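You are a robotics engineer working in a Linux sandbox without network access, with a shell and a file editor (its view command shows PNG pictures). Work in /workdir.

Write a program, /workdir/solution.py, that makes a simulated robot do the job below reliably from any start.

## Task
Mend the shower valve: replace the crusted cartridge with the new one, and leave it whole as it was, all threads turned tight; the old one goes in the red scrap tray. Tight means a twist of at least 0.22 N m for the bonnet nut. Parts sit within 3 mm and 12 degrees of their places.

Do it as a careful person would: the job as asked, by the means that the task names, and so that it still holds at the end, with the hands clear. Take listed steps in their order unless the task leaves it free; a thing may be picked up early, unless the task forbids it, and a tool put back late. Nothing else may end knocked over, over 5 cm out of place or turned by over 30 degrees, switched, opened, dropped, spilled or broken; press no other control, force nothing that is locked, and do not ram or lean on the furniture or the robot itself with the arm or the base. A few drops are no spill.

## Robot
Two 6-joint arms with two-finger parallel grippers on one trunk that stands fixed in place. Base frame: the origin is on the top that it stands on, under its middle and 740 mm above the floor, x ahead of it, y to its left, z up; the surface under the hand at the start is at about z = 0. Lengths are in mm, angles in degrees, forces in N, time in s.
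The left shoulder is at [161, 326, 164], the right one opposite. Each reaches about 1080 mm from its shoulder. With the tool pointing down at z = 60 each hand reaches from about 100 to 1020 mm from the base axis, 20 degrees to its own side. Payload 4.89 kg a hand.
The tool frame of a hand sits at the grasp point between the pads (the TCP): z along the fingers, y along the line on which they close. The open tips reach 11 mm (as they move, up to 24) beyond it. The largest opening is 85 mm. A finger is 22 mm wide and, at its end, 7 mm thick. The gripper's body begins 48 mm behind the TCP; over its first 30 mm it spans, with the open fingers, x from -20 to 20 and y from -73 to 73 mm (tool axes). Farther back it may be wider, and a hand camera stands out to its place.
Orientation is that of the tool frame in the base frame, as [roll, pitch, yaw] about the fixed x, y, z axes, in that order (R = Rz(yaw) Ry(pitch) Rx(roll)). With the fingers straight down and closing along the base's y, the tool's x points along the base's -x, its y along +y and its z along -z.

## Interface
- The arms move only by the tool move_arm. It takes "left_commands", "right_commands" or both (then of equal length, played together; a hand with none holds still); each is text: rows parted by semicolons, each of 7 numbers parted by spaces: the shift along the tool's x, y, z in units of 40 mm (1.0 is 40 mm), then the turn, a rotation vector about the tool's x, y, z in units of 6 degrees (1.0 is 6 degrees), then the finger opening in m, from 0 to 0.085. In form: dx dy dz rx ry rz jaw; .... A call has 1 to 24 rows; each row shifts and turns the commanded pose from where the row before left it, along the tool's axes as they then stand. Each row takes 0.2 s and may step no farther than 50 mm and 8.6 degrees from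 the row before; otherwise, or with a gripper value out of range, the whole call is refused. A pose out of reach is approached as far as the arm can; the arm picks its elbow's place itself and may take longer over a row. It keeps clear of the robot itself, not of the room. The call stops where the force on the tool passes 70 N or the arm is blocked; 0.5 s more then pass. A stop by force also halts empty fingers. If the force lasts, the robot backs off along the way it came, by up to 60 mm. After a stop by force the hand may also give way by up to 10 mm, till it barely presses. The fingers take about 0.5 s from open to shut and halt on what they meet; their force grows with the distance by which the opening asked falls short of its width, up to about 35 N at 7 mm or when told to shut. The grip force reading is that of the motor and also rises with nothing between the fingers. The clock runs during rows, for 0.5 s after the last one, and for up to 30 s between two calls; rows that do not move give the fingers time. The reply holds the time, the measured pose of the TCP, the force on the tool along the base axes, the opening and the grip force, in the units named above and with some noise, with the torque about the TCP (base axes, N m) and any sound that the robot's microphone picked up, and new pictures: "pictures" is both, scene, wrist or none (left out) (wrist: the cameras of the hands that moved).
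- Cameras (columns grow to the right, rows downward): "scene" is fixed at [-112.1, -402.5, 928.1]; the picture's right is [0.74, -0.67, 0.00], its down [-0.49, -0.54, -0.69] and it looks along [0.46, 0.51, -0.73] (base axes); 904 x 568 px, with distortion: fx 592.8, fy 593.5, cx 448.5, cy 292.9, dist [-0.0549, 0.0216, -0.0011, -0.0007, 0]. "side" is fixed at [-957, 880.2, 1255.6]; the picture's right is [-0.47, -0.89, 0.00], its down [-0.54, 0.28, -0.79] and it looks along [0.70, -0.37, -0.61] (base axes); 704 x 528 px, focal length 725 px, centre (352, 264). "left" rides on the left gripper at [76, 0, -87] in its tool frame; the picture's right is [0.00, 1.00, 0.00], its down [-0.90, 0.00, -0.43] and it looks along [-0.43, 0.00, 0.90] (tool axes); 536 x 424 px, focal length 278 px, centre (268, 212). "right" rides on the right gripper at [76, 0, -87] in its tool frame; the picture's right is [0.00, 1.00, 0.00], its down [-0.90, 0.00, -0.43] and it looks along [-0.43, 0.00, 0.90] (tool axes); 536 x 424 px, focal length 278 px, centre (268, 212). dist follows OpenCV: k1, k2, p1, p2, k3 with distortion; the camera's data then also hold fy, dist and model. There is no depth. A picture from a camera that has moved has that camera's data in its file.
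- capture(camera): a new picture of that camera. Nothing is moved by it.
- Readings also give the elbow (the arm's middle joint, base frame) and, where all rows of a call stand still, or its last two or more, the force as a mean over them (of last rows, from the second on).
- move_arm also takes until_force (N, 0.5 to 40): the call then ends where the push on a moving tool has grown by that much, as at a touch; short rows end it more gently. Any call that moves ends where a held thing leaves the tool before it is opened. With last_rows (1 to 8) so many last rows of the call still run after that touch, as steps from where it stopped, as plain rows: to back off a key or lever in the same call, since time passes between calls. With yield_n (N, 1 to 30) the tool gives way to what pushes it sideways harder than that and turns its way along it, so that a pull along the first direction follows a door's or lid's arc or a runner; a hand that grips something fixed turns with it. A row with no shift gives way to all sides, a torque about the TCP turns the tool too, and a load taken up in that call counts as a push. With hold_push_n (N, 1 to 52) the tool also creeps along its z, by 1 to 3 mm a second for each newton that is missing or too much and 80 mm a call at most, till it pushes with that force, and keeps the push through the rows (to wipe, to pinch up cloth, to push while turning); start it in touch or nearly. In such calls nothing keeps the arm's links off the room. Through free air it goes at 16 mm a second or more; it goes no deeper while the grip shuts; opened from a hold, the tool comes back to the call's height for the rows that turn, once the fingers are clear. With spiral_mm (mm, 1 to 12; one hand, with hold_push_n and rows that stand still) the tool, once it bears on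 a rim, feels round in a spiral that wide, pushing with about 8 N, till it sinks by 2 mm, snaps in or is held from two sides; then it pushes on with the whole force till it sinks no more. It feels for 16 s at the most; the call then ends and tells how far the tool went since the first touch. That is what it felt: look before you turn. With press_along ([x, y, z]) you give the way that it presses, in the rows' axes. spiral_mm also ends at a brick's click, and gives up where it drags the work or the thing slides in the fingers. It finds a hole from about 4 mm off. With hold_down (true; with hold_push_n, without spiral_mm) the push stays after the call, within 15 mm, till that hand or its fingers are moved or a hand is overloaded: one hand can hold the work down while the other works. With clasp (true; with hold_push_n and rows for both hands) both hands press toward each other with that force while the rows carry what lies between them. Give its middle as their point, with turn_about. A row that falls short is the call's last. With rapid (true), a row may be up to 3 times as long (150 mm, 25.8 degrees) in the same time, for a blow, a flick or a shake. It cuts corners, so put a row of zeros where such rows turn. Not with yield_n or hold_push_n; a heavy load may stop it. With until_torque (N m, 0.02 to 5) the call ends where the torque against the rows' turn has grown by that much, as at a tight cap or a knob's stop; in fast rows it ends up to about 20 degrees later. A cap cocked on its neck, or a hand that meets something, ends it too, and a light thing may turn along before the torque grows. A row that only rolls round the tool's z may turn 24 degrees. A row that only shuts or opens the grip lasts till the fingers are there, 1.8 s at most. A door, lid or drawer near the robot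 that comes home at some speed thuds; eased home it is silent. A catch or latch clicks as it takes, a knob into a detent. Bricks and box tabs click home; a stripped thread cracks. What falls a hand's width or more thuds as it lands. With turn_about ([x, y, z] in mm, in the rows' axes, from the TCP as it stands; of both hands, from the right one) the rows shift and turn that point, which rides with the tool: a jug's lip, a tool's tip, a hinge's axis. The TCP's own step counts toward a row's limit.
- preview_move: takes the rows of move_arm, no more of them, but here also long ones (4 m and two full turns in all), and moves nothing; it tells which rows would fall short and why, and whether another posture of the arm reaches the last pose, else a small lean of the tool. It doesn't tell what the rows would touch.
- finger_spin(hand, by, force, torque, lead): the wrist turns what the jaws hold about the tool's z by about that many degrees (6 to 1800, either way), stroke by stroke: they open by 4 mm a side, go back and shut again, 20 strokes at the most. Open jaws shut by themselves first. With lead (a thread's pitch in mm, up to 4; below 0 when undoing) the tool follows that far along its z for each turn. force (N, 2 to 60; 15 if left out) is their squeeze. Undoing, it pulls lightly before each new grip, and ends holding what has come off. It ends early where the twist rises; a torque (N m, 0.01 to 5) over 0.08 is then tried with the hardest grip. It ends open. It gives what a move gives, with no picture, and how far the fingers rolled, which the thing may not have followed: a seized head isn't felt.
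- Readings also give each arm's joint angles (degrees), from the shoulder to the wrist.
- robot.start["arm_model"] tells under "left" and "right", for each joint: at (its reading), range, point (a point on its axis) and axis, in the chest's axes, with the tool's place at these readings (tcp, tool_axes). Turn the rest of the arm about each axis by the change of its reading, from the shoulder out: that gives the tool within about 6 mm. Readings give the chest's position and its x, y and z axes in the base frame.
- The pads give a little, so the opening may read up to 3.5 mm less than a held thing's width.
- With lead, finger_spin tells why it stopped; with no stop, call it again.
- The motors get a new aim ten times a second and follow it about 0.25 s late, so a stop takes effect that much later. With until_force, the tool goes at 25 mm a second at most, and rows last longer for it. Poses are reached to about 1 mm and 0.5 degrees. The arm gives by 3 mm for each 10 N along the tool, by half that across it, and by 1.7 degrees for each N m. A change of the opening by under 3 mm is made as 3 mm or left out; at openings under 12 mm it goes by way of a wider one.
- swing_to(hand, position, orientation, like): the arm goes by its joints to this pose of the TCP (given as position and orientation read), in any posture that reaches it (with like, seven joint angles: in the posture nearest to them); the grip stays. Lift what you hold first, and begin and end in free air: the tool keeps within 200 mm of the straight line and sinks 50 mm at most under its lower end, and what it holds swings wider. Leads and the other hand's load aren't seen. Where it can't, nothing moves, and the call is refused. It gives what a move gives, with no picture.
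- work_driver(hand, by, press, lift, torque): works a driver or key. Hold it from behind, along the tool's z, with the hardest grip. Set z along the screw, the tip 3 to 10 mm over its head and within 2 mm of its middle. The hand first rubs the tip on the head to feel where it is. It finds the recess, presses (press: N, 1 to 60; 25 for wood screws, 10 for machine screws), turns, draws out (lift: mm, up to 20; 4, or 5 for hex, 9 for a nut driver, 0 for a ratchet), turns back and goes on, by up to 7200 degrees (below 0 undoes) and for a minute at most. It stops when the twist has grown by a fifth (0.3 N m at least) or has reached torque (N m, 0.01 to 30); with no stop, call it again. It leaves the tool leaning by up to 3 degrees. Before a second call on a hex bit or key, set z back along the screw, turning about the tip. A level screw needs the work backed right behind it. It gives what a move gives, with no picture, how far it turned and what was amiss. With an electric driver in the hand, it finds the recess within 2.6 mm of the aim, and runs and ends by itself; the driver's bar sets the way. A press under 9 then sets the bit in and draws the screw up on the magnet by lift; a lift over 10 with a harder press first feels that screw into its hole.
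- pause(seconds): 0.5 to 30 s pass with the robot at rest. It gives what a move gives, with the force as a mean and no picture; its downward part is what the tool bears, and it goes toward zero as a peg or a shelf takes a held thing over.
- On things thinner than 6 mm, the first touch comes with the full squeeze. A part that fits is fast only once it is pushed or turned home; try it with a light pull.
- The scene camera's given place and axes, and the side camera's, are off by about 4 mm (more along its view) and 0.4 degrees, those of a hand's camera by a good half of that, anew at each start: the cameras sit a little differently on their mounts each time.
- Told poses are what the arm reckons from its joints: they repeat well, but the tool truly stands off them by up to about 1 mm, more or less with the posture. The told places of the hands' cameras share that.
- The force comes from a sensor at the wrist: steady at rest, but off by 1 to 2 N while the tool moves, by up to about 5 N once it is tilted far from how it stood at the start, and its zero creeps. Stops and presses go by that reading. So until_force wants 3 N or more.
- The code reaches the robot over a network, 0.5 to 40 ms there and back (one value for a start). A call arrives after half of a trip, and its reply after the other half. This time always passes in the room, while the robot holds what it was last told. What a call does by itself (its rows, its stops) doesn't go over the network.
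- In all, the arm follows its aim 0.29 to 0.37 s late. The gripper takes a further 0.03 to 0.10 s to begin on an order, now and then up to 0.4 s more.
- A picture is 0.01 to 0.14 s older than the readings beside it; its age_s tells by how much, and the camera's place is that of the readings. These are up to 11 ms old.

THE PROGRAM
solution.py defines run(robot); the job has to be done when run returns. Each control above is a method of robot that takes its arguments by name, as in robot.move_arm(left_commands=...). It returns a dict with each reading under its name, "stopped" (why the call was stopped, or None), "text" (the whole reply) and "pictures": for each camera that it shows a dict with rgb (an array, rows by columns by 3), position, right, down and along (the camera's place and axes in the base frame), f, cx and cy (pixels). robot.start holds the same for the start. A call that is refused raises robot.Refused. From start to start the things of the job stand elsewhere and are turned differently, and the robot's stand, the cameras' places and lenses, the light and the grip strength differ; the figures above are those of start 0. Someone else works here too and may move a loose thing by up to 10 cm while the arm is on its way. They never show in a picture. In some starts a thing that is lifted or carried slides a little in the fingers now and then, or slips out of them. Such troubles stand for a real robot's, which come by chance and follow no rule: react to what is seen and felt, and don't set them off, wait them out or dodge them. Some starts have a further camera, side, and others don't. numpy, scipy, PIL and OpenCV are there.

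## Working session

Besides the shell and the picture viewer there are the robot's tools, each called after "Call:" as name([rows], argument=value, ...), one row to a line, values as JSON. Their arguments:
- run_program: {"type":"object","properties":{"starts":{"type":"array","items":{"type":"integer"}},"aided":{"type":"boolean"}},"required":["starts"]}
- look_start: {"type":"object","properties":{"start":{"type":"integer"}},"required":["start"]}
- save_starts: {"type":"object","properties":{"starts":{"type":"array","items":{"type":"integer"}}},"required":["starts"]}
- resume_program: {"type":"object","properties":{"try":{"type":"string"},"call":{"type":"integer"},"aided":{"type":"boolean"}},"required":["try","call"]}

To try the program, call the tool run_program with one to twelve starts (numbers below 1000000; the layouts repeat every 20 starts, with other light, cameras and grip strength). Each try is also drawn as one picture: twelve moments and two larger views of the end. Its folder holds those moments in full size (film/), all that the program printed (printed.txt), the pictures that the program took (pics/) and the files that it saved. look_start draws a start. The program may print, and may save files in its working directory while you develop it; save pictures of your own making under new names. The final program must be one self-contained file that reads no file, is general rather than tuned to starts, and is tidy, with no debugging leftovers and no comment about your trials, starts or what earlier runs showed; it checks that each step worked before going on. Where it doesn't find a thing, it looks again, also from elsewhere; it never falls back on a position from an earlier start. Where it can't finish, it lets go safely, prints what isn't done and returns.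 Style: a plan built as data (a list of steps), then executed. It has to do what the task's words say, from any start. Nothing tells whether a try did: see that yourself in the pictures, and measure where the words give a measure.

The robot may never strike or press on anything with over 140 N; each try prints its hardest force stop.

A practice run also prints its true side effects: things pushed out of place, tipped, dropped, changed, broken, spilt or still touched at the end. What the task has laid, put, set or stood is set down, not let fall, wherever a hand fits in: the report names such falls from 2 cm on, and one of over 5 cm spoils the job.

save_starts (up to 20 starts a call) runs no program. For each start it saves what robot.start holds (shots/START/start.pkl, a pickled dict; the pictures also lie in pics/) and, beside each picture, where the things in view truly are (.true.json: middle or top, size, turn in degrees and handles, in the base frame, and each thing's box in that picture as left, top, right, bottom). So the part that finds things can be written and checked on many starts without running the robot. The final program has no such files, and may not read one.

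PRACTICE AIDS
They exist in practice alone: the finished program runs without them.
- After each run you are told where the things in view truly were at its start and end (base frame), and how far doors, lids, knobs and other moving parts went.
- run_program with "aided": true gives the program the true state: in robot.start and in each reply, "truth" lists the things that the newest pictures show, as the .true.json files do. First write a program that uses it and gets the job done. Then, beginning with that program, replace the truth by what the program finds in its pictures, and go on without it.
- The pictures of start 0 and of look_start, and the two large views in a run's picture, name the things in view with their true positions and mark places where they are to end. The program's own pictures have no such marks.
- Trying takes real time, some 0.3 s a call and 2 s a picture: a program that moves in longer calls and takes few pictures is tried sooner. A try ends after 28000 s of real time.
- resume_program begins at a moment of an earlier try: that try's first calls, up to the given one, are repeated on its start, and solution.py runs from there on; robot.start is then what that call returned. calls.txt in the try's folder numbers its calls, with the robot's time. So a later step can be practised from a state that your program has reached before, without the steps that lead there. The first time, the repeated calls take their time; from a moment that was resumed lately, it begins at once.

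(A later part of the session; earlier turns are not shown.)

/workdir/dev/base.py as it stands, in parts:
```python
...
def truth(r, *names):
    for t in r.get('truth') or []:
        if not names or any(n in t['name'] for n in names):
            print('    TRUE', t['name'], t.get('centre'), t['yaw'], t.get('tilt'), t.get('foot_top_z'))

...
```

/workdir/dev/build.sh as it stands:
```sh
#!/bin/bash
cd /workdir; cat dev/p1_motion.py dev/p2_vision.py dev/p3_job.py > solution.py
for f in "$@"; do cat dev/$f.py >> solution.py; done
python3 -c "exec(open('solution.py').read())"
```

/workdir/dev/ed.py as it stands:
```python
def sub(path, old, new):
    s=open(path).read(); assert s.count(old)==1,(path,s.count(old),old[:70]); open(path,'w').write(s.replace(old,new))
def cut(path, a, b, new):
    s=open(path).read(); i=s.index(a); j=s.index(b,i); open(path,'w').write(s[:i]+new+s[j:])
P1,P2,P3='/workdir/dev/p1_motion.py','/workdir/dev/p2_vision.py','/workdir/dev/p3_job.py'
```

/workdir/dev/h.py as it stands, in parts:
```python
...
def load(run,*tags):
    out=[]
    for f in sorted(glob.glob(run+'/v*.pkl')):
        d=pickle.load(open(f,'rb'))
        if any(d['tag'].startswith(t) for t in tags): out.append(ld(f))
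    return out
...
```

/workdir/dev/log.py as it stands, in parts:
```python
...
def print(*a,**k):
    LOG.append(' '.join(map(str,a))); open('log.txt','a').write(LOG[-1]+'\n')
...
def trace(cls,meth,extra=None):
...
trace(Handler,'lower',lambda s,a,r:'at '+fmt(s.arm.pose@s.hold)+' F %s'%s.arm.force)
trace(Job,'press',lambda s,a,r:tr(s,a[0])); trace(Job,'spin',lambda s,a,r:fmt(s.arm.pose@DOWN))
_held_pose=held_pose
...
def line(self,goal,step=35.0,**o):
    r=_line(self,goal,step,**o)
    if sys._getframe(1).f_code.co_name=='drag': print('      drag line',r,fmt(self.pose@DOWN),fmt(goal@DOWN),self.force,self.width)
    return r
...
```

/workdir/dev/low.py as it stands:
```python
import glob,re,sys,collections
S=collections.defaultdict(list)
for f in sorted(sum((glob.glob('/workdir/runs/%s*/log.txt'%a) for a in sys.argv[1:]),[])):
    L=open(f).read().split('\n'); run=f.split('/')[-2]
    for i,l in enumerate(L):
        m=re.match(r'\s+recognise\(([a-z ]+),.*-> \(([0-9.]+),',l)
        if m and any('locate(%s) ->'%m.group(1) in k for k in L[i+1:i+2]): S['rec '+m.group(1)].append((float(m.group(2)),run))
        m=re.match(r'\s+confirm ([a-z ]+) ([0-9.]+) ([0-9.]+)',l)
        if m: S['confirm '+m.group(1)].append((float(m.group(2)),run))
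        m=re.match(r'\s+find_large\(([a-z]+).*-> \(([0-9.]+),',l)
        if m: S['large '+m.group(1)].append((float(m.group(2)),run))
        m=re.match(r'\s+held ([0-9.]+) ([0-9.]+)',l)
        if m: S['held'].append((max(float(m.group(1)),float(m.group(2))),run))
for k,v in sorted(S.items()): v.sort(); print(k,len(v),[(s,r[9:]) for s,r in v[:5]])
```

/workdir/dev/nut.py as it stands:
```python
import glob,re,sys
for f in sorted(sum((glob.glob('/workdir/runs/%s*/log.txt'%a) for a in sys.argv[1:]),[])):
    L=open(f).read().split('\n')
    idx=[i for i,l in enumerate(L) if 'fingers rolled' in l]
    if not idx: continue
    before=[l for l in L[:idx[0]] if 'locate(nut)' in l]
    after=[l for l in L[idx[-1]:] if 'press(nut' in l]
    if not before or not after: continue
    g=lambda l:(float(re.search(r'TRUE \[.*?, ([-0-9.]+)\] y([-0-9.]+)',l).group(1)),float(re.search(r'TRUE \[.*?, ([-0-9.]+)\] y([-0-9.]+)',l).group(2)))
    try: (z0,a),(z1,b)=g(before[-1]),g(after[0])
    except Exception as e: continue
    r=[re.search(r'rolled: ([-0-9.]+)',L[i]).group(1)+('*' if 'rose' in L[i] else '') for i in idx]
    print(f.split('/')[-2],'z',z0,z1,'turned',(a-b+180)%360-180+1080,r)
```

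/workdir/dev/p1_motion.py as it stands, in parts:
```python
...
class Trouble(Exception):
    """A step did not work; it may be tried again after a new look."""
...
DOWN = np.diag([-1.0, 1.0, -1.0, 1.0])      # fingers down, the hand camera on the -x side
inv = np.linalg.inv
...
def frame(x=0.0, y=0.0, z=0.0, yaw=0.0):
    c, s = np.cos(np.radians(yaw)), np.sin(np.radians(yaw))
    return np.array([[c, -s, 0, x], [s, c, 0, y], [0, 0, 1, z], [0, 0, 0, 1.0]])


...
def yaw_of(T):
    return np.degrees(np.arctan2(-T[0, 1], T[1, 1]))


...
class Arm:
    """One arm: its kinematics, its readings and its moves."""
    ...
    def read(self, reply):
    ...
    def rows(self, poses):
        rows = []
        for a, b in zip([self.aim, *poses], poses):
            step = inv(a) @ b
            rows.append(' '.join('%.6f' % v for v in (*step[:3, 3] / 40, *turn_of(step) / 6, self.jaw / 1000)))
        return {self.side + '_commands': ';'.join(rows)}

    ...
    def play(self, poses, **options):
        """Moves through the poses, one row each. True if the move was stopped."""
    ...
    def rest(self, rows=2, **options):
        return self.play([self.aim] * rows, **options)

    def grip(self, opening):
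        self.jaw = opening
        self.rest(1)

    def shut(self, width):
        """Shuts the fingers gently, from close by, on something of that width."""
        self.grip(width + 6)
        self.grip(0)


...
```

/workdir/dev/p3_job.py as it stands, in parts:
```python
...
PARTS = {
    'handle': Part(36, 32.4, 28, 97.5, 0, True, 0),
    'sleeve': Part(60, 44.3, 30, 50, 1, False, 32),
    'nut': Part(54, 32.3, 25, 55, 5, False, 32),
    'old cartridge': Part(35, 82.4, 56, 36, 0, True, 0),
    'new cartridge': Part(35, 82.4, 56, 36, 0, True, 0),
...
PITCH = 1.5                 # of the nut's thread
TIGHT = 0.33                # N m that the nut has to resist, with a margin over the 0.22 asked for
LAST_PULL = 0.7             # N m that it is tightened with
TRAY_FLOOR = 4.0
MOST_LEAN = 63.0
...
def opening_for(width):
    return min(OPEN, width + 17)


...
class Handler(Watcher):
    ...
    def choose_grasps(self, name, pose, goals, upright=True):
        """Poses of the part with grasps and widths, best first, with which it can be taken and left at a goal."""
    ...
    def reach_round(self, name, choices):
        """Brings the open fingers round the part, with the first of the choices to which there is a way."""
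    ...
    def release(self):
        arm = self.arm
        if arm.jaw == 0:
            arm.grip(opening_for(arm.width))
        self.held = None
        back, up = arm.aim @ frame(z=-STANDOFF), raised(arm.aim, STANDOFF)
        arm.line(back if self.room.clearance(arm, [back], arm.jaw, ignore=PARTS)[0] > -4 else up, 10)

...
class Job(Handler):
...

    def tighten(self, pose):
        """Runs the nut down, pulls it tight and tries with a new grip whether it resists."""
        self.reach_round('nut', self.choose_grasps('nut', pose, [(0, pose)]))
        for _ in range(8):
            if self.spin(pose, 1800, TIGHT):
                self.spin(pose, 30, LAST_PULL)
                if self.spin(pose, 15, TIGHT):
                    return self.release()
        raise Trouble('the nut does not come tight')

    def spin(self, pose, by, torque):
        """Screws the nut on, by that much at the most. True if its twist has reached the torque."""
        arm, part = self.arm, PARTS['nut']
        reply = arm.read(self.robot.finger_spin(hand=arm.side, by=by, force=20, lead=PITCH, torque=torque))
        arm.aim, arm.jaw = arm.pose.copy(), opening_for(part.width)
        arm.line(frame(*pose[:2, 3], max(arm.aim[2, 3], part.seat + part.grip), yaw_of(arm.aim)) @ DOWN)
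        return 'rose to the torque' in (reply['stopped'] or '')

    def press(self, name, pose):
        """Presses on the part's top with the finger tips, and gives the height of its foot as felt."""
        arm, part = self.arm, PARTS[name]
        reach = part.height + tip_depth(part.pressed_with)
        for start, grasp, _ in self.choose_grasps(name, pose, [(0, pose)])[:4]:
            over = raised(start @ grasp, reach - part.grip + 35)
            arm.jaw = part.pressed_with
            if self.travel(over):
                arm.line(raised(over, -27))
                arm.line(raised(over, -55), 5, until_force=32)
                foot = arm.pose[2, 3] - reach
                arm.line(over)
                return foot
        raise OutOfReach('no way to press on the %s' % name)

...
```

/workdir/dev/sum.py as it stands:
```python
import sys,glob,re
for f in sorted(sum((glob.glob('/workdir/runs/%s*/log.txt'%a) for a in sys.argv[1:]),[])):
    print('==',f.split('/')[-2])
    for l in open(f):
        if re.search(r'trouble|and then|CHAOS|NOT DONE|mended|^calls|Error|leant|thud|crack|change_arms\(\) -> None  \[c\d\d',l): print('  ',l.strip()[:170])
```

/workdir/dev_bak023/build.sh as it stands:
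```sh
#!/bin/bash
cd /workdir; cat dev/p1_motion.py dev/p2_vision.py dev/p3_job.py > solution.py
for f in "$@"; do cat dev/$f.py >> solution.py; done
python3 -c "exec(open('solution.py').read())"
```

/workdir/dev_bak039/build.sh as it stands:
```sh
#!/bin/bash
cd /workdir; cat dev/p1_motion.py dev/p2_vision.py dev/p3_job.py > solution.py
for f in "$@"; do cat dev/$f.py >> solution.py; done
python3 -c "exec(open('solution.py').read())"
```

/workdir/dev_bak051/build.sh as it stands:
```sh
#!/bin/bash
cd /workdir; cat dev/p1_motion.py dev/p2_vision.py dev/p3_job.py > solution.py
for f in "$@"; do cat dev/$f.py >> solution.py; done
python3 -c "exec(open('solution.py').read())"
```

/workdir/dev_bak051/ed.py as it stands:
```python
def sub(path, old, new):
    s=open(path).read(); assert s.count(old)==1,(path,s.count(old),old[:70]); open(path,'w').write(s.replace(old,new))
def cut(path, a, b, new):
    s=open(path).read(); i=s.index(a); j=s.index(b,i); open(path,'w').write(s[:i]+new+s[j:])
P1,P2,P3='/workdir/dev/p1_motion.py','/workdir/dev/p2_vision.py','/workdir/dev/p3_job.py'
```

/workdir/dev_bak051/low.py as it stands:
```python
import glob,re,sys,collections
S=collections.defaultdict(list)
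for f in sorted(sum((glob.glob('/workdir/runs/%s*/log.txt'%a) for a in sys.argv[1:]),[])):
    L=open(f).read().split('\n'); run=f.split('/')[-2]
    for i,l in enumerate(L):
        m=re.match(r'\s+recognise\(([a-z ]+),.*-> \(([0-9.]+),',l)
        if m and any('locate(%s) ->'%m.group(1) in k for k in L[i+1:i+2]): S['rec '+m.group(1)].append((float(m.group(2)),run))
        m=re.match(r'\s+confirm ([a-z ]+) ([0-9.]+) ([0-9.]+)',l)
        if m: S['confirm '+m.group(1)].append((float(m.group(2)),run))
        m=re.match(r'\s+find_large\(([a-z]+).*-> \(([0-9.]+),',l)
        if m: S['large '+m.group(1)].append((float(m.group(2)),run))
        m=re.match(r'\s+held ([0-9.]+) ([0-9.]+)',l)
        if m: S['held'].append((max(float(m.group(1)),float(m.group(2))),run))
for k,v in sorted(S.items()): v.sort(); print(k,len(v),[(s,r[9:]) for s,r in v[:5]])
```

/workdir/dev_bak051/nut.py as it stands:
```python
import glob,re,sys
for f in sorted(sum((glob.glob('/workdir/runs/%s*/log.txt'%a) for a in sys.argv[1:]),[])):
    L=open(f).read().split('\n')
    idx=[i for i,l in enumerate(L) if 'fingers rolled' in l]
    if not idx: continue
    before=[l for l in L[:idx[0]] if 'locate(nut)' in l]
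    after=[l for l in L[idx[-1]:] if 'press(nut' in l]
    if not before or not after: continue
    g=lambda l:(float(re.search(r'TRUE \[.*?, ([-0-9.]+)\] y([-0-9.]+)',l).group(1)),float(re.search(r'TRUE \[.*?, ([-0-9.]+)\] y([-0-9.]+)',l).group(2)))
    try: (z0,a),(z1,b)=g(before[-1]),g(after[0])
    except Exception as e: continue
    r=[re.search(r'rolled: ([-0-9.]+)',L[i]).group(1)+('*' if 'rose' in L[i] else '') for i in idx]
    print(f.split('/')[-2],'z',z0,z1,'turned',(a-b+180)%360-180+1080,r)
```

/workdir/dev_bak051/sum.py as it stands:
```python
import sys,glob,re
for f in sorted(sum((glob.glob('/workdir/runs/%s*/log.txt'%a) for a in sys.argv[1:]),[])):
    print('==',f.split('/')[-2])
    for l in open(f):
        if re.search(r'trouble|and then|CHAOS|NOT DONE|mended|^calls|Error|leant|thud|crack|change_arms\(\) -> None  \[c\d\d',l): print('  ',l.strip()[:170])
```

```bash
cd /workdir && grep -B4 -A4 "passed its limit" runs/055_start314/log.txt | cut -c1-250; python3 dev/sum.py 055 | grep -v "mended\|calls"; python3 dev/nut.py 055; python3 dev/low.py 055 | tail -20; grep -n "new cartridge" runs/055_start305/log.txt | cut -c1-200
```

```text
    lower(55.00, 10) -> True  [c334 v71 0.0s] at <260.2 -60.2 60.8 y0 t0> F [ 0.2 -1.   0.9]
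    recognise(nut, [260.1 -60.   60. ], [2]) -> (0.90, <260.6 -60.3 61.2 y-0 t1>)  [c342 v73 0.1s] v73
    locate(nut) -> <260.1 -60.0 61.2 y0 t0>  [c342 v73 0.6s] mid [260.1  -60.    77.31] TRUE [260.0, -60.0, 76.0] y17.0 t0
    choose_grasps(nut, <260.1 -60.0 61.2 y0 t0>, [1]) -> [22]  [c342 v73 0.2s] tool <260.1 -60.0 86.2 y-60 t0> w54
   [349 626s finger_spin] stopped: the force on the tool passed its limit at 70 N (the readings are from after the stop); the commanded pose is now the measured one | fingers rolled: 860.0 | strokes: 6
    spin(<260.1 -60.0 61.2 y0 t0>, 1800, 0.33) -> False  [c350 v75 0.0s] <260.5 -60.2 81.4 y-19 t0>
   [351 654s finger_spin] fingers rolled: 226.0 | strokes: 4 | stopped: the twist at the wrist rose to the torque asked for
    spin(<260.1 -60.0 61.2 y0 t0>, 1800, 0.33) -> True  [c352 v75 0.0s] <260.3 -60.3 79.8 y-24 t0>
   [353 667s finger_spin] fingers rolled: 0.0 | strokes: 2 | stopped: the twist at the wrist rose to the torque asked for
== 055_start300
== 055_start303
   trouble: stopped in row 11 (left hand): the held thing left the tool; the commanded pose is now the measured one
== 055_start305
   trouble: stopped in row 8 (left hand): the held thing left the tool; the commanded pose is now the measured one
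== 055_start309
== 055_start312
== 055_start313
== 055_start314
== 055_start315
   trouble: the new cartridge has slid in the fingers
== 055_start316
== 055_start317
   trouble: the handle is no longer where it was
== 055_start318
== 055_start319
055_start300 z 76.0 71.0 turned 1095.0 ['1080.0', '8.0*', '11.0*', '0.0*']
055_start303 z 76.0 71.0 turned 1101.0 ['1047.0*', '0.0*', '0.0*']
055_start305 z 76.0 71.0 turned 1104.0 ['1085.0*', '4.0*', '0.0*']
055_start309 z 76.0 71.0 turned 1105.0 ['890.0', '201.0*', '30.0', '0.0*']
055_start312 z 76.0 71.0 turned 1106.0 ['1084.0*', '0.0*', '0.0*']
055_start313 z 76.0 71.0 turned 1101.0 ['890.0', '205.0*', '30.0', '0.0*']
055_start314 z 76.0 71.0 turned 1106.0 ['860.0', '226.0*', '0.0*', '0.0*']
055_start315 z 76.0 71.0 turned 1102.0 ['1041.0*', '7.0*', '0.0*']
055_start316 z 76.0 71.0 turned 1103.0 ['1069.0*', '0.0*', '0.0*']
055_start317 z 76.0 71.0 turned 1101.0 ['1040.0', '39.0*', '0.0*', '0.0*']
055_start318 z 76.0 71.0 turned 1107.0 ['890.0', '205.0*', '0.0*', '0.0*']
055_start319 z 76.0 71.0 turned 1101.0 ['1046.0*', '16.0*', '0.0*']
confirm handle 1 [(0.0, '317')]
confirm nut 1 [(0.54, '309')]
confirm tray 2 [(0.68, '303'), (0.69, '312')]
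held 16 [(0.71, '315'), (0.73, '313'), (0.73, '315'), (0.73, '315'), (0.73, '318')]
large leaflet 12 [(0.9, '309'), (0.9, '313'), (0.9, '315'), (0.91, '319'), (0.92, '312')]
large tray 12 [(0.77, '313'), (0.8, '318'), (0.81, '314'), (0.81, '319'), (0.82, '300')]
large valve 12 [(0.64, '309'), (0.65, '305'), (0.66, '315'), (0.67, '313'), (0.67, '314')]
rec handle 50 [(0.8, '303'), (0.82, '305'), (0.82, '317'), (0.83, '303'), (0.83, '303')]
rec new cartridge 37 [(0.79, '316'), (0.79, '318'), (0.8, '309'), (0.8, '312'), (0.8, '313')]
rec nut 50 [(0.79, '309'), (0.8, '303'), (0.81, '319'), (0.83, '312'), (0.84, '303')]
rec old cartridge 24 [(0.84, '317'), (0.85, '319'), (0.86, '300'), (0.87, '305'), (0.87, '316')]
rec sleeve 48 [(0.84, '315'), (0.85, '303'), (0.85, '309'), (0.85, '309'), (0.85, '317')]
rec tray 24 [(0.75, '300'), (0.75, '303'), (0.76, '316'), (0.76, '319'), (0.79, '318')]
10:find the new cartridge
11:    map_bench([4], new cartridge) -> [1]  [c41 v12 0.4s] ([(378, -81)], [-790.0, -592.0])
12:    recognise(new cartridge, [378.59 -81.88   0.  ], [3]) -> (0.83, <376.4 -74.3 0.4 y60 t0>)  [c50 v15 4.5s] v15
13:    locate(new cartridge) -> <376.3 -74.3 0.0 y60 t0>  [c50 v15 5.9s] mid [375.48 -75.85  41.2 ] TRUE [375.0, -76.0, 41.0] y60.0 t0
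57:put the new cartridge in
58:    recognise(new cartridge, [376.35 -74.33   0.  ], [3]) -> (0.81, <376.3 -74.4 0.4 y60 t0>)  [c305 v70 0.1s] v70
59:    locate(new cartridge) -> <376.3 -74.4 0.0 y60 t0>  [c305 v70 0.9s] mid [375.43 -75.89  41.2 ] TRUE [375.0, -76.0, 41.0] y60.0 t0
60:    choose_grasps(new cartridge, <376.3 -74.4 0.0 y60 t0>, [1]) -> [8]  [c305 v70 0.1s] tool <376.3 -74.4 56.0 y60 t0> w35
62:    recognise(new cartridge, [310.11 190.08  36.  ], [3]) -> (0.88, <309.8 189.5 36.6 y-3 t0>)  [c332 v77 0.1s] v77
63:    locate(new cartridge) -> <310.1 190.1 36.0 y0 t0>  [c332 v77 0.7s] mid [308.36 190.07  77.2 ] TRUE [308.0, 190.0, 77.0] y-4.0 t0
64:    choose_grasps(new cartridge, <310.1 190.1 36.0 y0 t0>, [1]) -> [8]  [c332 v77 0.1s] tool <310.1 190.1 92.0 y0 t0> w35
65:    press(new cartridge, <310.1 190.1 36.0 y0 t0>) -> 35.50  [c337 v77 0.1s] TRUE [308.0, 190.0, 77.0] y-4.0 t0
```

```bash
cd /workdir && cat dev/nut.py; sed -n '/screw the bonnet nut on/,/put the sleeve/p' runs/055_start300/log.txt | cut -c1-220; python3 dev/nut.py 0[45] | awk '{print $6}' | sort | uniq -c
```

```text
import glob,re,sys
for f in sorted(sum((glob.glob('/workdir/runs/%s*/log.txt'%a) for a in sys.argv[1:]),[])):
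    L=open(f).read().split('\n')
    idx=[i for i,l in enumerate(L) if 'fingers rolled' in l]
    if not idx: continue
    before=[l for l in L[:idx[0]] if 'locate(nut)' in l]
    after=[l for l in L[idx[-1]:] if 'press(nut' in l]
    if not before or not after: continue
    g=lambda l:(float(re.search(r'TRUE \[.*?, ([-0-9.]+)\] y([-0-9.]+)',l).group(1)),float(re.search(r'TRUE \[.*?, ([-0-9.]+)\] y([-0-9.]+)',l).group(2)))
    try: (z0,a),(z1,b)=g(before[-1]),g(after[0])
    except Exception as e: continue
    r=[re.search(r'rolled: ([-0-9.]+)',L[i]).group(1)+('*' if 'rose' in L[i] else '') for i in idx]
    print(f.split('/')[-2],'z',z0,z1,'turned',(a-b+180)%360-180+1080,r)
screw the bonnet nut on tight
    recognise(nut, [392.49 519.8   -0.  ], [2]) -> (0.89, <392.6 519.8 0.2 y-1 t0>)  [c381 v67 0.0s] v67
    locate(nut) -> <392.5 519.8 0.0 y-0 t0>  [c381 v67 0.6s] mid [392.51 519.84  16.15] TRUE [393.0, 520.0, 16.0] y-58.0 t0
    choose_grasps(nut, <392.5 519.8 0.0 y-0 t0>, [12]) -> [22]  [c381 v67 0.3s] tool <392.5 519.8 25.0 y-90 t0> w54
    lower(55.00, 10) -> True  [c397 v71 0.0s] at <209.8 189.8 60.6 y0 t0> F [0.2 0.5 2.1]
    recognise(nut, [209.58 190.31  60.  ], [2]) -> (0.90, <210.0 189.9 60.7 y-1 t1>)  [c405 v73 0.1s] v73
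    locate(nut) -> <209.6 190.3 60.7 y-0 t0>  [c405 v73 0.5s] mid [209.58 190.31  76.83] TRUE [210.0, 190.0, 76.0] y-58.0 t0
    choose_grasps(nut, <209.6 190.3 60.7 y-0 t0>, [1]) -> [22]  [c405 v73 0.2s] tool <209.6 190.3 85.7 y-0 t0> w54
   [412 651s finger_spin] fingers rolled: 1080.0 | strokes: 7
    spin(<209.6 190.3 60.7 y-0 t0>, 1800, 0.33) -> False  [c413 v75 0.0s] <209.6 190.0 81.7 y180 t0>
   [414 672s finger_spin] fingers rolled: 8.0 | strokes: 2 | stopped: the twist at the wrist rose to the torque asked for
    spin(<209.6 190.3 60.7 y-0 t0>, 1800, 0.33) -> True  [c415 v75 0.0s] <210.1 190.1 81.9 y-16 t0>
   [416 685s finger_spin] fingers rolled: 11.0 | strokes: 2 | stopped: the twist at the wrist rose to the torque asked for
    spin(<209.6 190.3 60.7 y-0 t0>, 30, 0.70) -> True  [c417 v75 0.0s] <209.6 190.3 82.2 y-27 t0>
   [418 699s finger_spin] fingers rolled: 0.0 | strokes: 2 | stopped: the twist at the wrist rose to the torque asked for
    spin(<209.6 190.3 60.7 y-0 t0>, 15, 0.33) -> True  [c419 v75 0.0s] <209.3 190.6 81.8 y-28 t0>
    choose_grasps(nut, <209.6 190.3 60.7 y-0 t0>, [1]) -> [22]  [c420 v75 0.2s] tool <209.6 190.3 85.7 y-30 t0> w54
    press(nut, <209.6 190.3 60.7 y-0 t0>) -> 54.63  [c425 v75 0.2s] TRUE [210.0, 190.0, 71.0] y-73.0 t0
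put the sleeve back
      1 1095.0
      2 1097.0
      1 1098.0
      1 1099.0
      8 1100.0
     12 1101.0
      8 1102.0
      7 1103.0
      7 1104.0
      4 1105.0
      4 1106.0
      1 1107.0
```

```bash
cd /workdir && cat > dev/tq.py <<'EOF'

def _run(robot):
    st=robot.start
    robot.start=dict(st); s0=pickle.loads(zlib.decompress(base64.b64decode(S0)))
    s0.update({k:v for k,v in st.items() if k not in ('pictures',)}); robot.start=s0
    arm=Arm(robot,'left'); r=arm.read(robot.pause(seconds=.5)); arm.aim=arm.pose.copy(); arm.jaw=71
    def show(tag):
        r=arm.read(robot.move_arm(**arm.rows([arm.aim]*3),pictures='wrist'))
        t=robot.truth.get('bonnet nut')
        print(tag,'yaw %.2f'%yaw_of(arm.pose@DOWN),'tz',r['left_torque'],'F',r['left_ft_force'],'w',arm.width,'nut',t and (t.get('centre'),t['yaw']))
    show('open'); arm.shut(54); show('shut')
    for i in range(16):
        arm.line(frame(*arm.aim[:3,3],yaw_of(arm.aim@DOWN)-0.6)@DOWN); show('turn %d'%i)
EOF
python3 - <<'EOF'
import pickle,zlib,base64
s=pickle.load(open('/workdir/shots/0/start.pkl','rb'))
for p in s['pictures'].values(): p['rgb']=p['rgb'][:2,:2]
s.pop('truth',None)
open('/workdir/dev/s0.py','w').write('\nimport base64,zlib\nS0=%r\n'%base64.b64encode(zlib.compress(pickle.dumps(s))))
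EOF
dev/build.sh spy log s0 tq; sed -n 417,421p runs/055_start300/calls.txt
```

```text
417 687.0 s move_arm
418 698.7 s finger_spin
419 700.2 s move_arm
420 702.5 s move_arm
421 702.7 s preview_move
```

Call:
resume_program(try="055_start300", call=419, aided=true)

```text
start 300: the program ran to its end; ended at 741 s after 37 calls; force stops 0; side effects: shower nut is still touched; picture: runs/056_start300/film.png
truly, at the start (base frame, mm): new cartridge middle [189.0, -6.0, 41.0], turned -137.0 degrees; lever handle middle [182.0, 190.0, 113.0], turned -90.0 degrees; trim sleeve middle [210.0, 190.0, 72.0], turned -90.0 degrees; red scrap tray top [240.0, 428.0, 4.0], turned -74.0 degrees; scrap tray middle [240.0, 428.0, 15.0], turned -74.0 degrees; green coil middle [410.0, 730.0, 14.0], turned -173.0 degrees; leaflet middle [508.0, 85.0, 133.0], turned -76.0 degrees
truly, at the end (base frame, mm): new cartridge middle [208.0, 190.0, 77.0], turned -90.0 degrees; lever handle middle [305.0, -24.0, 16.0], turned -90.0 degrees; bonnet nut middle [210.0, 190.0, 71.0], turned -171.0 degrees; trim sleeve middle [432.0, 392.0, 22.0], turned -95.0 degrees; crusted cartridge middle [287.0, 412.0, 45.0], turned 46.0 degrees; red scrap tray top [240.0, 428.0, 4.0], turned -74.0 degrees; scrap tray middle [240.0, 428.0, 15.0], turned -74.0 degrees; leaflet middle [508.0, 85.0, 133.0], turned -76.0 degrees
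turn 15 yaw -36.90 tz [-0.6, 0.63, 0.04] F [0.3, 1.5, -0.4] w 52.4 nut ([210.0,  | calls 37 time 741.5 cpu 0 | troubles 0
```

```bash
cd /workdir && cat runs/056_start300/log.txt | cut -c1-200
```

```text
open yaw -27.80 tz [0.15, -0.1, 0.01] F [-0.8, -0.9, -0.1] w 71.7 nut ([210.0, 190.0, 71.0], -163.0)
shut yaw -27.80 tz [-0.13, 0.17, -0.45] F [1.2, -1.1, -0.7] w 52.0 nut ([210.0, 190.0, 71.0], -163.0)
turn 0 yaw -28.30 tz [-0.39, 0.12, 0.25] F [-1.6, 1.9, 1.9] w 52.0 nut ([210.0, 190.0, 71.0], -163.0)
turn 1 yaw -28.90 tz [-0.16, 0.17, -0.4] F [-1.1, -0.3, -0.4] w 52.0 nut ([210.0, 190.0, 71.0], -164.0)
turn 2 yaw -29.50 tz [0.35, -0.35, -0.32] F [-1.6, -1.8, -0.3] w 52.0 nut ([210.0, 190.0, 71.0], -164.0)
turn 3 yaw -30.00 tz [-0.58, 0.47, -0.09] F [-4.5, 1.3, 2.1] w 52.0 nut ([210.0, 190.0, 71.0], -165.0)
turn 4 yaw -30.70 tz [0.05, -0.05, -0.52] F [-3.2, 1.5, -0.4] w 52.0 nut ([210.0, 190.0, 71.0], -165.0)
turn 5 yaw -31.30 tz [0.26, -0.14, 0.86] F [-5.6, 4.2, 0.4] w 52.0 nut ([210.0, 190.0, 71.0], -166.0)
turn 6 yaw -31.90 tz [-0.62, 0.43, 0.54] F [-4.0, 2.6, -0.3] w 52.0 nut ([210.0, 190.0, 71.0], -167.0)
turn 7 yaw -32.50 tz [0.9, -0.74, -0.02] F [-2.7, -2.7, -0.6] w 52.0 nut ([210.0, 190.0, 71.0], -167.0)
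turn 8 yaw -33.10 tz [-0.61, 0.46, -0.37] F [0.9, 0.8, -0.4] w 52.0 nut ([210.0, 190.0, 71.0], -168.0)
turn 9 yaw -33.50 tz [0.48, -0.41, 0.85] F [-5.6, -1.1, -0.1] w 52.0 nut ([210.0, 190.0, 71.0], -168.0)
turn 10 yaw -34.30 tz [-0.5, 0.43, -0.54] F [0.0, 0.6, -0.6] w 52.0 nut ([210.0, 190.0, 71.0], -169.0)
turn 11 yaw -34.70 tz [0.8, -0.68, 0.11] F [-2.0, -3.7, -0.3] w 52.4 nut ([210.0, 190.0, 71.0], -169.0)
turn 12 yaw -35.40 tz [0.85, -0.86, 0.83] F [-2.9, -1.9, -0.2] w 52.4 nut ([210.0, 190.0, 71.0], -170.0)
turn 13 yaw -35.90 tz [0.17, -0.04, -0.61] F [-3.9, 1.7, -0.3] w 52.4 nut ([210.0, 190.0, 71.0], -170.0)
turn 14 yaw -36.40 tz [-0.58, 0.53, -0.03] F [-0.2, 0.9, -0.5] w 52.4 nut ([210.0, 190.0, 71.0], -171.0)
turn 15 yaw -36.90 tz [-0.6, 0.63, 0.04] F [0.3, 1.5, -0.4] w 52.4 nut ([210.0, 190.0, 71.0], -171.0)
calls 37 time 741.5 cpu 0
```

```bash
cd /workdir && grep -l -i "torque" dev/*.py; ls runs | sed 's/_start.*//' | uniq -c | tr '\n' ' '; for d in runs/0*; do if [ -f $d/solution.py ] && ! grep -q "valve is mended" $d/solution.py; then echo $d $(wc -l < $d/printed.txt); fi; done; grep -l "tz\|Tz\|torque" runs/*/printed.txt | head -20
```

```text
dev/aided.py
dev/base.py
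dev/h.py
dev/h3.py
dev/p3_job.py
dev/tq.py
dev/x1.py
dev/x_head.py
      8 020       1 021       1 022       4 023       2 024       6 025       8 026       1 027       6 028       1 029       6 030       4 031       1 032       1 033       2 034       1 035       1 036       1 037       6 038       1 039       6 040       1 041       1 042       1 043       1 044       8 045      10 046       8 049       2 050      12 051       1 052       1 053       1 054      12 055       1 056 runs/020_start13 37
runs/020_start14 36
runs/020_start15 23
runs/020_start16 38
runs/020_start17 3
runs/020_start18 43
runs/020_start19 39
runs/020_start24 15
runs/021_start24 24
runs/032_start11 33
runs/033_start11 4
runs/035_start8 13
runs/041_start9 11
runs/042_start9 62
runs/043_start9 40
runs/044_start9 11
runs/020_start13/printed.txt
runs/020_start14/printed.txt
runs/020_start16/printed.txt
runs/020_start18/printed.txt
runs/020_start19/printed.txt
runs/022_start5/printed.txt
runs/023_start12/printed.txt
runs/023_start5/printed.txt
runs/024_start0/printed.txt
runs/024_start9/printed.txt
runs/032_start11/printed.txt
runs/041_start9/printed.txt
runs/042_start9/printed.txt
runs/043_start9/printed.txt
runs/044_start9/printed.txt
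runs/056_start300/printed.txt
```

```bash
cd /workdir && for r in 032_start11 041_start9 042_start9 043_start9 044_start9; do echo == $r; cut -c1-200 runs/$r/printed.txt; done; cat dev/x1.py | tail -30
```

```text
== 032_start11
start stopped in row 1 (left hand): the force on the tool passed its limit at 70 N (the readings are from after the stop); the commanded pose is now the measured one [[309.6, 39.5, 80.4], [1.4, -2.1, 
shut None [[309.5, 39.5, 80.5], [-1.8, 2.8, 1.8], [-0.68, -0.32, -0.07], 52.0, 38.1]
time: 411.9
left_position: [309.5, 39.5, 80.5]
left_orientation: [179.9, 0.2, -165.0]
left_ft_force: [-1.8, 2.8, 1.8]
left_mean force: [-0.57, 0.66, 2.29]
left_torque: [-0.68, -0.32, -0.07]
left_gripper_width: 52.0
left_gripper_force: 38.1
left_joint angles: [39.8, 6.1, 0.0, 126.2, 132.4, 90.2, 54.7]
left_elbow: [89.9, 386.0, 586.8]
right_position: [99.4, -191.0, 680.6]
right_orientation: [179.9, 0.2, -135.0]
right_ft_force: [0.4, 0.2, 0.1]
right_mean force: [0.25, 0.19, 0.15]
right_torque: [-0.02, 0.06, 0.02]
right_gripper_width: 85.2
right_gripper_force: 0.1
right_joint angles: [44.7, -13.3, 0.0, 41.7, 28.5, 89.9, -0.3]
right_elbow: [-13.9, -484.0, 578.1]
left joints allow a turn about the tool's z of: [230.0, -120.0]
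chest position: [0.0, -0.1, 164.0]
chest axes: [[1.0, 0.0, 0.0], [0.0, 1.0, 0.0], [0.0, 0.0, 1.0]]
stops so far: 1, the hardest at 70 N
rest None [[309.5, 39.5, 80.5], [-0.7, 2.1, 1.0], [-0.89, -0.37, -0.1], 52.0, 37.7]
open None [[309.5, 39.5, 80.4], [-0.5, 0.8, 1.1], [-0.12, -0.05, -0.02], 76.8, 0.1]
shut None [[309.6, 39.5, 80.6], [0.9, 0.8, 0.8], [-0.87, -0.36, -0.14], 52.0, 37.5]
rest None [[309.6, 39.5, 80.6], [1.4, -1.1, 1.0], [0.09, -0.06, -0.06], 52.0, 37.7]
open None [[309.6, 39.5, 80.6], [-0.5, 0.7, 0.9], [-0.12, -0.03, -0.03], 76.8, 0.2]
0.06 None [[309.6, 39.5, 80.6], [0.0, 0.7, 0.8], [-0.12, 0.02, -0.02], 60.8, 0.1]
0.057 None [[309.6, 39.5, 80.6], [-0.3, 0.6, 0.6], [-0.11, -0.02, -0.02], 57.6, 0.0]
0 None [[309.6, 39.5, 80.6], [1.1, -1.0, 0.7], [-0.27, -0.32, -0.14], 52.0, 37.5]
== 041_start9
begin [([310.0, -110.0, 76.0], -73.0)]
0.06 ['fingers rolled: 131.0'] the twist at the wrist rose to the torque asked fo [([310.0, -110.0, 71.0], -86.0)]
0.10 ['fingers rolled: 0.0'] the twist at the wrist rose to the torque asked fo [([310.0, -110.0, 71.0], -87.0)]
0.15 ['fingers rolled: 0.0'] the twist at the wrist rose to the torque asked fo [([310.0, -110.0, 71.0], -89.0)]
0.22 ['fingers rolled: 0.0'] the twist at the wrist rose to the torque asked fo [([310.0, -110.0, 71.0], -91.0)]
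0.22 ['fingers rolled: 0.0'] the twist at the wrist rose to the torque asked fo [([310.0, -110.0, 71.0], -93.0)]
0.30 ['fingers rolled: 0.0'] the twist at the wrist rose to the torque asked fo [([310.0, -110.0, 71.0], -95.0)]
0.30 ['fingers rolled: 0.0'] the twist at the wrist rose to the torque asked fo [([310.0, -110.0, 71.0], -95.0)]
0.45 ['fingers rolled: 0.0'] the twist at the wrist rose to the torque asked fo [([310.0, -110.0, 71.0], -96.0)]
0.45 ['fingers rolled: 0.0'] the twist at the wrist rose to the torque asked fo [([310.0, -110.0, 71.0], -96.0)]
0.60 ['fingers rolled: 0.0'] the twist at the wrist rose to the torque asked fo [([310.0, -110.0, 71.0], -97.0)]
== 042_start9
['fingers rolled: 920.0'] None
[84.0] [310.4, -109.7, 82.5] [-179.9, 1.0, -20.6] [-0.04, 0.08, -0.03]
[79.0] -26.5 Tz 0.00 sd 0.00  
[73.0] -32.4 Tz 0.00 sd 0.00  
[66.0] -38.6 Tz 0.00 sd 0.00  
[61.0] -44.5 Tz -0.06 sd 0.00  
[58.0] -46.8 Tz -0.07 sd 0.00  
[58.0] -47.1 Tz 0.01 sd 0.00  
[58.0] -47.0 Tz -0.02 sd 0.00  
[58.0] -47.3 Tz 0.01 sd 0.00  
[57.0] -47.5 Tz -0.01 sd 0.00  
[57.0] -47.7 Tz -0.06 sd 0.00  
[57.0] -47.9 Tz 0.00 sd 0.00  
[57.0] -48.1 Tz 0.01 sd 0.00  
[57.0] -48.2 Tz -0.06 sd 0.00  
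[56.0] -48.8 Tz 0.00 sd 0.00  
[56.0] -48.9 Tz 0.01 sd 0.00  
[56.0] -48.9 Tz 0.00 sd 0.00  
[56.0] -49.3 Tz 0.00 sd 0.00  
[56.0] -49.4 Tz -0.07 sd 0.00  
[55.0] -49.7 Tz 0.00 sd 0.00  
[55.0] -49.6 Tz -0.01 sd 0.00  
[55.0] -49.5 Tz -0.07 sd 0.00 stopped in row 2 (left hand): the force on the tool passed its limit at 73 N (the readings are from after the stop); the commanded pose is now the measured one 
[56.0] -49.5 Tz -0.05 sd 0.00  
[56.0] -49.5 Tz -0.07 sd 0.00  
[56.0] -49.5 Tz -0.06 sd 0.00  
[55.0] -49.5 Tz -0.01 sd 0.00  
[56.0] -49.5 Tz -0.05 sd 0.00  
[55.0] -49.5 Tz 0.00 sd 0.00  
[55.0] -49.5 Tz -0.06 sd 0.00  
[55.0] -49.5 Tz 0.01 sd 0.00  
[55.0] -49.5 Tz -0.07 sd 0.00  
[55.0] -49.5 Tz -0.06 sd 0.00  
[55.0] -49.5 Tz -0.03 sd 0.00  
[56.0] -49.5 Tz -0.07 sd 0.00  
[55.0] -49.5 Tz 0.01 sd 0.00  
[55.0] -49.5 Tz -0.07 sd 0.00  
[56.0] -49.5 Tz 0.01 sd 0.00  
[55.0] -49.5 Tz -0.06 sd 0.00  
[56.0] -49.5 Tz -0.07 sd 0.00  
[55.0] -49.5 Tz -0.01 sd 0.00  
[56.0] -49.5 Tz -0.06 sd 0.00  
[55.0] -49.5 Tz 0.01 sd 0.00  
[56.0] -49.5 Tz -0.06 sd 0.00  
[55.0] -49.5 Tz 0.02 sd 0.00  
[56.0] -49.5 Tz -0.07 sd 0.00  
[55.0] -49.5 Tz -0.02 sd 0.00  
[56.0] -49.5 Tz -0.08 sd 0.00  
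[55.0] -49.5 Tz -0.03 sd 0.00  
[56.0] -49.5 Tz -0.07 sd 0.00  
[55.0] -49.5 Tz 0.01 sd 0.00  
[56.0] -49.5 Tz -0.07 sd 0.00  
[56.0] -49.5 Tz 0.00 sd 0.00  
[55.0] -49.5 Tz -0.05 sd 0.00  
[56.0] -49.5 Tz -0.04 sd 0.00  
[55.0] -49.5 Tz -0.02 sd 0.00  
[56.0] -49.5 Tz -0.05 sd 0.00  
[55.0] -49.5 Tz 0.00 sd 0.00  
[56.0] -49.5 Tz -0.07 sd 0.00  
[55.0] -49.5 Tz 0.00 sd 0.00  
[55.0] -49.5 Tz -0.08 sd 0.00  
[56.0] -49.5 Tz -0.04 sd 0.00  
== 043_start9
['fingers rolled: 920.0'] None
['fingers rolled: 145.0'] None
[-60.0] [310.4, -109.6, 82.3] [-179.9, 0.3, 15.2] [-0.03, 0.0, -0.04]
[-60.0] [310.5, -109.6, 82.0] [-180.0, 0.3, 59.9] [-0.03, 0.0, -0.02]
[-65.0] 55.0 Tz -0.08 sd 0.00  
[-70.0] 50.0 Tz -0.03 sd 0.00  
[-75.0] 44.9 Tz 0.02 sd 0.00  
[-76.0] 44.0 Tz 0.01 sd 0.00  
[-76.0] 43.0 Tz 0.00 sd 0.00  
[-77.0] 42.1 Tz 0.04 sd 0.00  
[-78.0] 41.0 Tz -0.01 sd 0.06  
[-79.0] 39.9 Tz -0.01 sd 0.02  
[-80.0] 38.9 Tz -0.04 sd 0.06  
[-81.0] 37.9 Tz -0.04 sd 0.04  
[-81.0] 36.9 Tz -0.02 sd 0.07  
[-82.0] 36.3 Tz 0.01 sd 0.07  
[-82.0] 35.2 Tz -0.03 sd 0.07  
[-83.0] 34.1 Tz -0.02 sd 0.07  
[-83.0] 33.1 Tz -0.01 sd 0.08  
[-84.0] 32.4 Tz -0.05 sd 0.08  
[-84.0] 31.3 Tz -0.06 sd 0.09  
[-84.0] 30.3 Tz -0.07 sd 0.08  
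[-85.0] 29.2 Tz -0.03 sd 0.11  
[-85.0] 28.3 Tz -0.07 sd 0.08  
[-85.0] 27.2 Tz -0.13 sd 0.11  
[-85.0] 26.2 Tz -0.15 sd 0.12  
[-84.0] 25.2 Tz -0.17 sd 0.09  
[-84.0] 24.2 Tz -0.16 sd 0.11  
[-83.0] 23.1 Tz -0.15 sd 0.07  
[-83.0] 22.0 Tz 0.01 sd 0.10  
[-84.0] 21.1 Tz 0.06 sd 0.08  
[-85.0] 20.2 Tz 0.08 sd 0.08  
[-85.0] 19.4 Tz 0.13 sd 0.07  
[-86.0] 18.5 Tz 0.19 sd 0.06  
[-87.0] 17.7 Tz 0.17 sd 0.06  
[-88.0] 16.5 Tz 0.23 sd 0.10  
[-88.0] 15.9 Tz 0.29 sd 0.04  
[-89.0] 14.8 Tz 0.34 sd 0.17  
[-90.0] 13.9 Tz 0.31 sd 0.16  
[-91.0] 12.9 Tz 0.36 sd 0.22  
== 044_start9
0.70 ['fingers rolled: 131.0'] the twist at the wrist rose to the torque asked for [(77.0, -87.0), (71.0, -95.0)]
0.70 ['fingers rolled: 0.0'] the twist at the wrist rose to the torque asked for [(77.0, -87.0), (71.0, -96.0)]
0.70 ['fingers rolled: 0.0'] the twist at the wrist rose to the torque asked for [(77.0, -87.0), (71.0, -97.0)]
0.90 ['fingers rolled: 0.0'] the twist at the wrist rose to the torque asked for [(77.0, -87.0), (71.0, -97.0)]
0.90 ['fingers rolled: 0.0'] the twist at the wrist rose to the torque asked for [(77.0, -87.0), (71.0, -98.0)]
1.20 ['fingers rolled: 60.0']  [(77.0, -87.0), (71.0, -99.0)]
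1.20 ['fingers rolled: 60.0']  [(77.0, -87.0), (71.0, -99.0)]
1.60 ['fingers rolled: 60.0']  [(77.0, -87.0), (71.0, -100.0)]
2.00 ['fingers rolled: 60.0']  [(77.0, -87.0), (71.0, -100.0)]
3.00 ['fingers rolled: 60.0']  [(77.0, -87.0), (71.0, -100.0)]
3.00 ['fingers rolled: 60.0']  [(77.0, -87.0), (71.0, -100.0)]
def run(robot):
    robot = Spy(robot); L = Arm(robot, 'left'); L.jaw = 0
    def sh(tag=''):
        t = robot.truth.get('bonnet nut'); print(tag, L.pose[:3,3], '%.0f' % yaw_of(L.pose), 'F', L.force, 'T', L.torque, L.width, t and (t['yaw'], t['foot_top_z'][0]))
    sh()
    P0 = frame(310, 190, 80, 0) @ DOWN
    L.line(P0); L.trust_reading()
    z = 80
    for k in range(3):
        L.line(frame(310, 190, 80, 0.7 * (k + 1)) @ DOWN); sh('break')
    yaw = 2.1
    for stroke in range(11):
        for k in range(4):
            yaw += 30; z += 1.5 * 30 / 360
            L.line(frame(310, 190, z + (2 if stroke > 6 else 0), yaw) @ DOWN, pictures='wrist' if k == 3 or stroke > 7 else 'none')
            if k == 3 or stroke > 7: sh('s%d' % stroke)
        if stroke == 10: break
        L.line(frame(310, 190, z, yaw) @ DOWN); L.grip(66); yaw = 0; L.line(frame(310, 190, z, yaw) @ DOWN); L.grip(0); L.trust_reading()
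```

```bash
cd /workdir && cat > dev/tq.py <<'EOF'

def _run(robot):
    st=robot.start
    s0=pickle.loads(zlib.decompress(base64.b64decode(S0)))
    s0.update({k:v for k,v in st.items() if k not in ('pictures',)}); robot.start=s0
    arm=Arm(robot,'left'); r=arm.read(robot.pause(seconds=.5)); arm.aim=arm.pose.copy(); arm.jaw=71
    def nut():
        arm.rest(1,pictures='wrist'); t=robot.truth.get('bonnet nut'); return t and t['yaw']
    def y(): return yaw_of(arm.pose@DOWN)
    def turn(a): arm.play([frame(*arm.aim[:3,3],yaw_of(arm.aim@DOWN)-a*k/n)@DOWN for n in [int(np.ceil(abs(a)/STEP))] for k in range(1,n+1)])
    print('nut',nut())
    for a,jaw in TESTS:
        try:
            arm.grip(60); arm.grip(jaw); y0=y(); turn(a); y1=y(); t1=arm.reply['left_torque'][2]; g=arm.reply['left_gripper_force']; arm.rest(1); y2=y(); arm.grip(67); y3=y()
            print('by',a,'jaw',jaw,'grip',g,'turned %.1f'%(y0-y1),'lag %.2f %.2f'%(y1-y3,y2-y3),'tz',t1,'nut',nut()); turn(-a)
        except Trouble as e: print(e); arm.grip(67)
STEP=2
TESTS=[(-12,0),(-10,0),(4,0),(4,0),(4,0),(4,0),(4,0),(4,0),(4,0),(4,0),(4,0),(8,0),(15,0),(15,0),(25,0),(25,0),(10,50),(10,52)]
EOF
dev/build.sh spy log s0 tq
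```

```text
(no output)
```

Call:
resume_program(try="055_start300", call=419, aided=true)

```text
start 300: the program ran to its end; ended at 860 s after 125 calls; force stops 0; side effects: none; picture: runs/057_start300/film.png
truly, at the start (base frame, mm): new cartridge middle [189.0, -6.0, 41.0], turned -137.0 degrees; lever handle middle [182.0, 190.0, 113.0], turned -90.0 degrees; trim sleeve middle [210.0, 190.0, 72.0], turned -90.0 degrees; red scrap tray top [240.0, 428.0, 4.0], turned -74.0 degrees; scrap tray middle [240.0, 428.0, 15.0], turned -74.0 degrees; green coil middle [410.0, 730.0, 14.0], turned -173.0 degrees; leaflet middle [508.0, 85.0, 133.0], turned -76.0 degrees
truly, at the end (base frame, mm): new cartridge middle [208.0, 190.0, 77.0], turned -90.0 degrees; lever handle middle [305.0, -24.0, 16.0], turned -90.0 degrees; bonnet nut middle [210.0, 190.0, 71.0], turned -171.0 degrees; trim sleeve middle [432.0, 392.0, 22.0], turned -95.0 degrees; crusted cartridge middle [287.0, 412.0, 45.0], turned 46.0 degrees; red scrap tray top [240.0, 428.0, 4.0], turned -74.0 degrees; scrap tray middle [240.0, 428.0, 15.0], turned -74.0 degrees; leaflet middle [508.0, 85.0, 133.0], turned -76.0 degrees
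stopped in row 5 (left hand): the held thing left the tool; the commanded pose i | calls 125 time 859.5 cpu 1 | troubles 0
```

```bash
cd /workdir && cat runs/057_start300/log.txt | cut -c1-200
```

```text
nut -163.0
by -12 jaw 0 grip 41.3 turned -12.0 lag 0.10 0.00 tz -0.01 nut -151.0
by -10 jaw 0 grip 42.5 turned -10.2 lag 0.10 0.10 tz 0.0 nut -141.0
by 4 jaw 0 grip 41.5 turned 4.0 lag -0.10 -0.10 tz -0.03 nut -144.0
by 4 jaw 0 grip 41.7 turned 3.9 lag -0.10 -0.10 tz 0.05 nut -148.0
by 4 jaw 0 grip 42.0 turned 3.8 lag 0.10 0.10 tz -0.09 nut -152.0
by 4 jaw 0 grip 41.2 turned 3.9 lag 0.10 0.00 tz 0.22 nut -156.0
by 4 jaw 0 grip 41.1 turned 3.8 lag 0.10 0.00 tz 0.07 nut -160.0
by 4 jaw 0 grip 40.3 turned 3.6 lag 0.60 -0.00 tz 0.75 nut -166.0
by 4 jaw 0 grip 40.4 turned 2.6 lag 1.40 0.60 tz 0.88 nut -166.0
by 4 jaw 0 grip 39.3 turned 2.2 lag 1.30 0.50 tz 0.87 nut -166.0
by 4 jaw 0 grip 38.9 turned 2.1 lag 0.90 0.00 tz 0.42 nut -166.0
by 8 jaw 0 grip 39.6 turned 6.3 lag 1.40 0.50 tz 0.86 nut -169.0
by 15 jaw 0 grip 41.4 turned 12.6 lag 2.00 1.00 tz 0.85 nut -170.0
by 15 jaw 0 grip 40.4 turned 12.4 lag 2.20 1.00 tz 1.17 nut -171.0
by 25 jaw 0 grip 41.8 turned 23.4 lag 0.90 -0.00 tz 0.78 nut -171.0
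by 25 jaw 0 grip 42.3 turned 23.7 lag 0.50 0.00 tz 0.05 nut -171.0
by 10 jaw 50 grip 20.1 turned 9.3 lag 0.60 0.50 tz 0.35 nut -171.0
stopped in row 5 (left hand): the held thing left the tool; the commanded pose is now the measured one
calls 125 time 859.5 cpu 1
```

```bash
cd /workdir && cat > /tmp/e3.py <<'EOF'
exec(open('/workdir/dev/ed.py').read())
cut(P3,'    def tighten(self, pose):','    def press(self, name, pose):','''    def tighten(self, pose):
        """Runs the nut down and pulls on it until it has resisted twice running."""
        self.reach_round('nut', self.choose_grasps('nut', pose, [(0, pose)]))
        for _ in range(8):
            if self.spin(pose) and any(min(self.pull(), self.pull()) > TIGHT for _ in range(3)):
                return self.release()
        raise Trouble('the nut does not come tight')

    def spin(self, pose):
        """Screws the nut on, for as long as one call lasts. True if its twist has risen."""
        arm, part = self.arm, PARTS['nut']
        reply = arm.read(self.robot.finger_spin(hand=arm.side, by=1800, force=20, lead=PITCH, torque=TIGHT))
        arm.aim, arm.jaw = arm.pose.copy(), opening_for(part.width)
        arm.line(frame(*pose[:2, 3], max(arm.aim[2, 3], part.seat + part.grip), yaw_of(arm.aim)) @ DOWN)
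        return 'rose to the torque' in (reply['stopped'] or '')

    def pull(self):
        """Turns the nut a little further. Gives the twist that it bore, from how far the wrist springs on when let go."""
        arm, width = self.arm, PARTS['nut'].width
        arm.line(arm.aim @ frame(yaw=-8))
        arm.shut(width)
        arm.play([arm.aim @ frame(yaw=turn) for turn in (2, 4, 6)])
        strained = arm.pose
        arm.grip(opening_for(width))
        return yaw_of(inv(strained) @ arm.pose) / WRIST_GIVE

''')
sub(P3,'''LAST_PULL = 0.7             # N m that it is tightened with
''','''WRIST_GIVE = 1.7            # degrees for each N m
''')
sub('/workdir/dev/log.py',"trace(Job,'spin'","trace(Job,'pull',lambda s,a,r:'grip %s'%s.arm.width); trace(Job,'spin'")
EOF
python3 /tmp/e3.py && dev/build.sh spy log; df -h /workdir | tail -1; du -sh runs
```

```text
/dev/vda        252G   11G   71G  13% /
8.5G	runs
```

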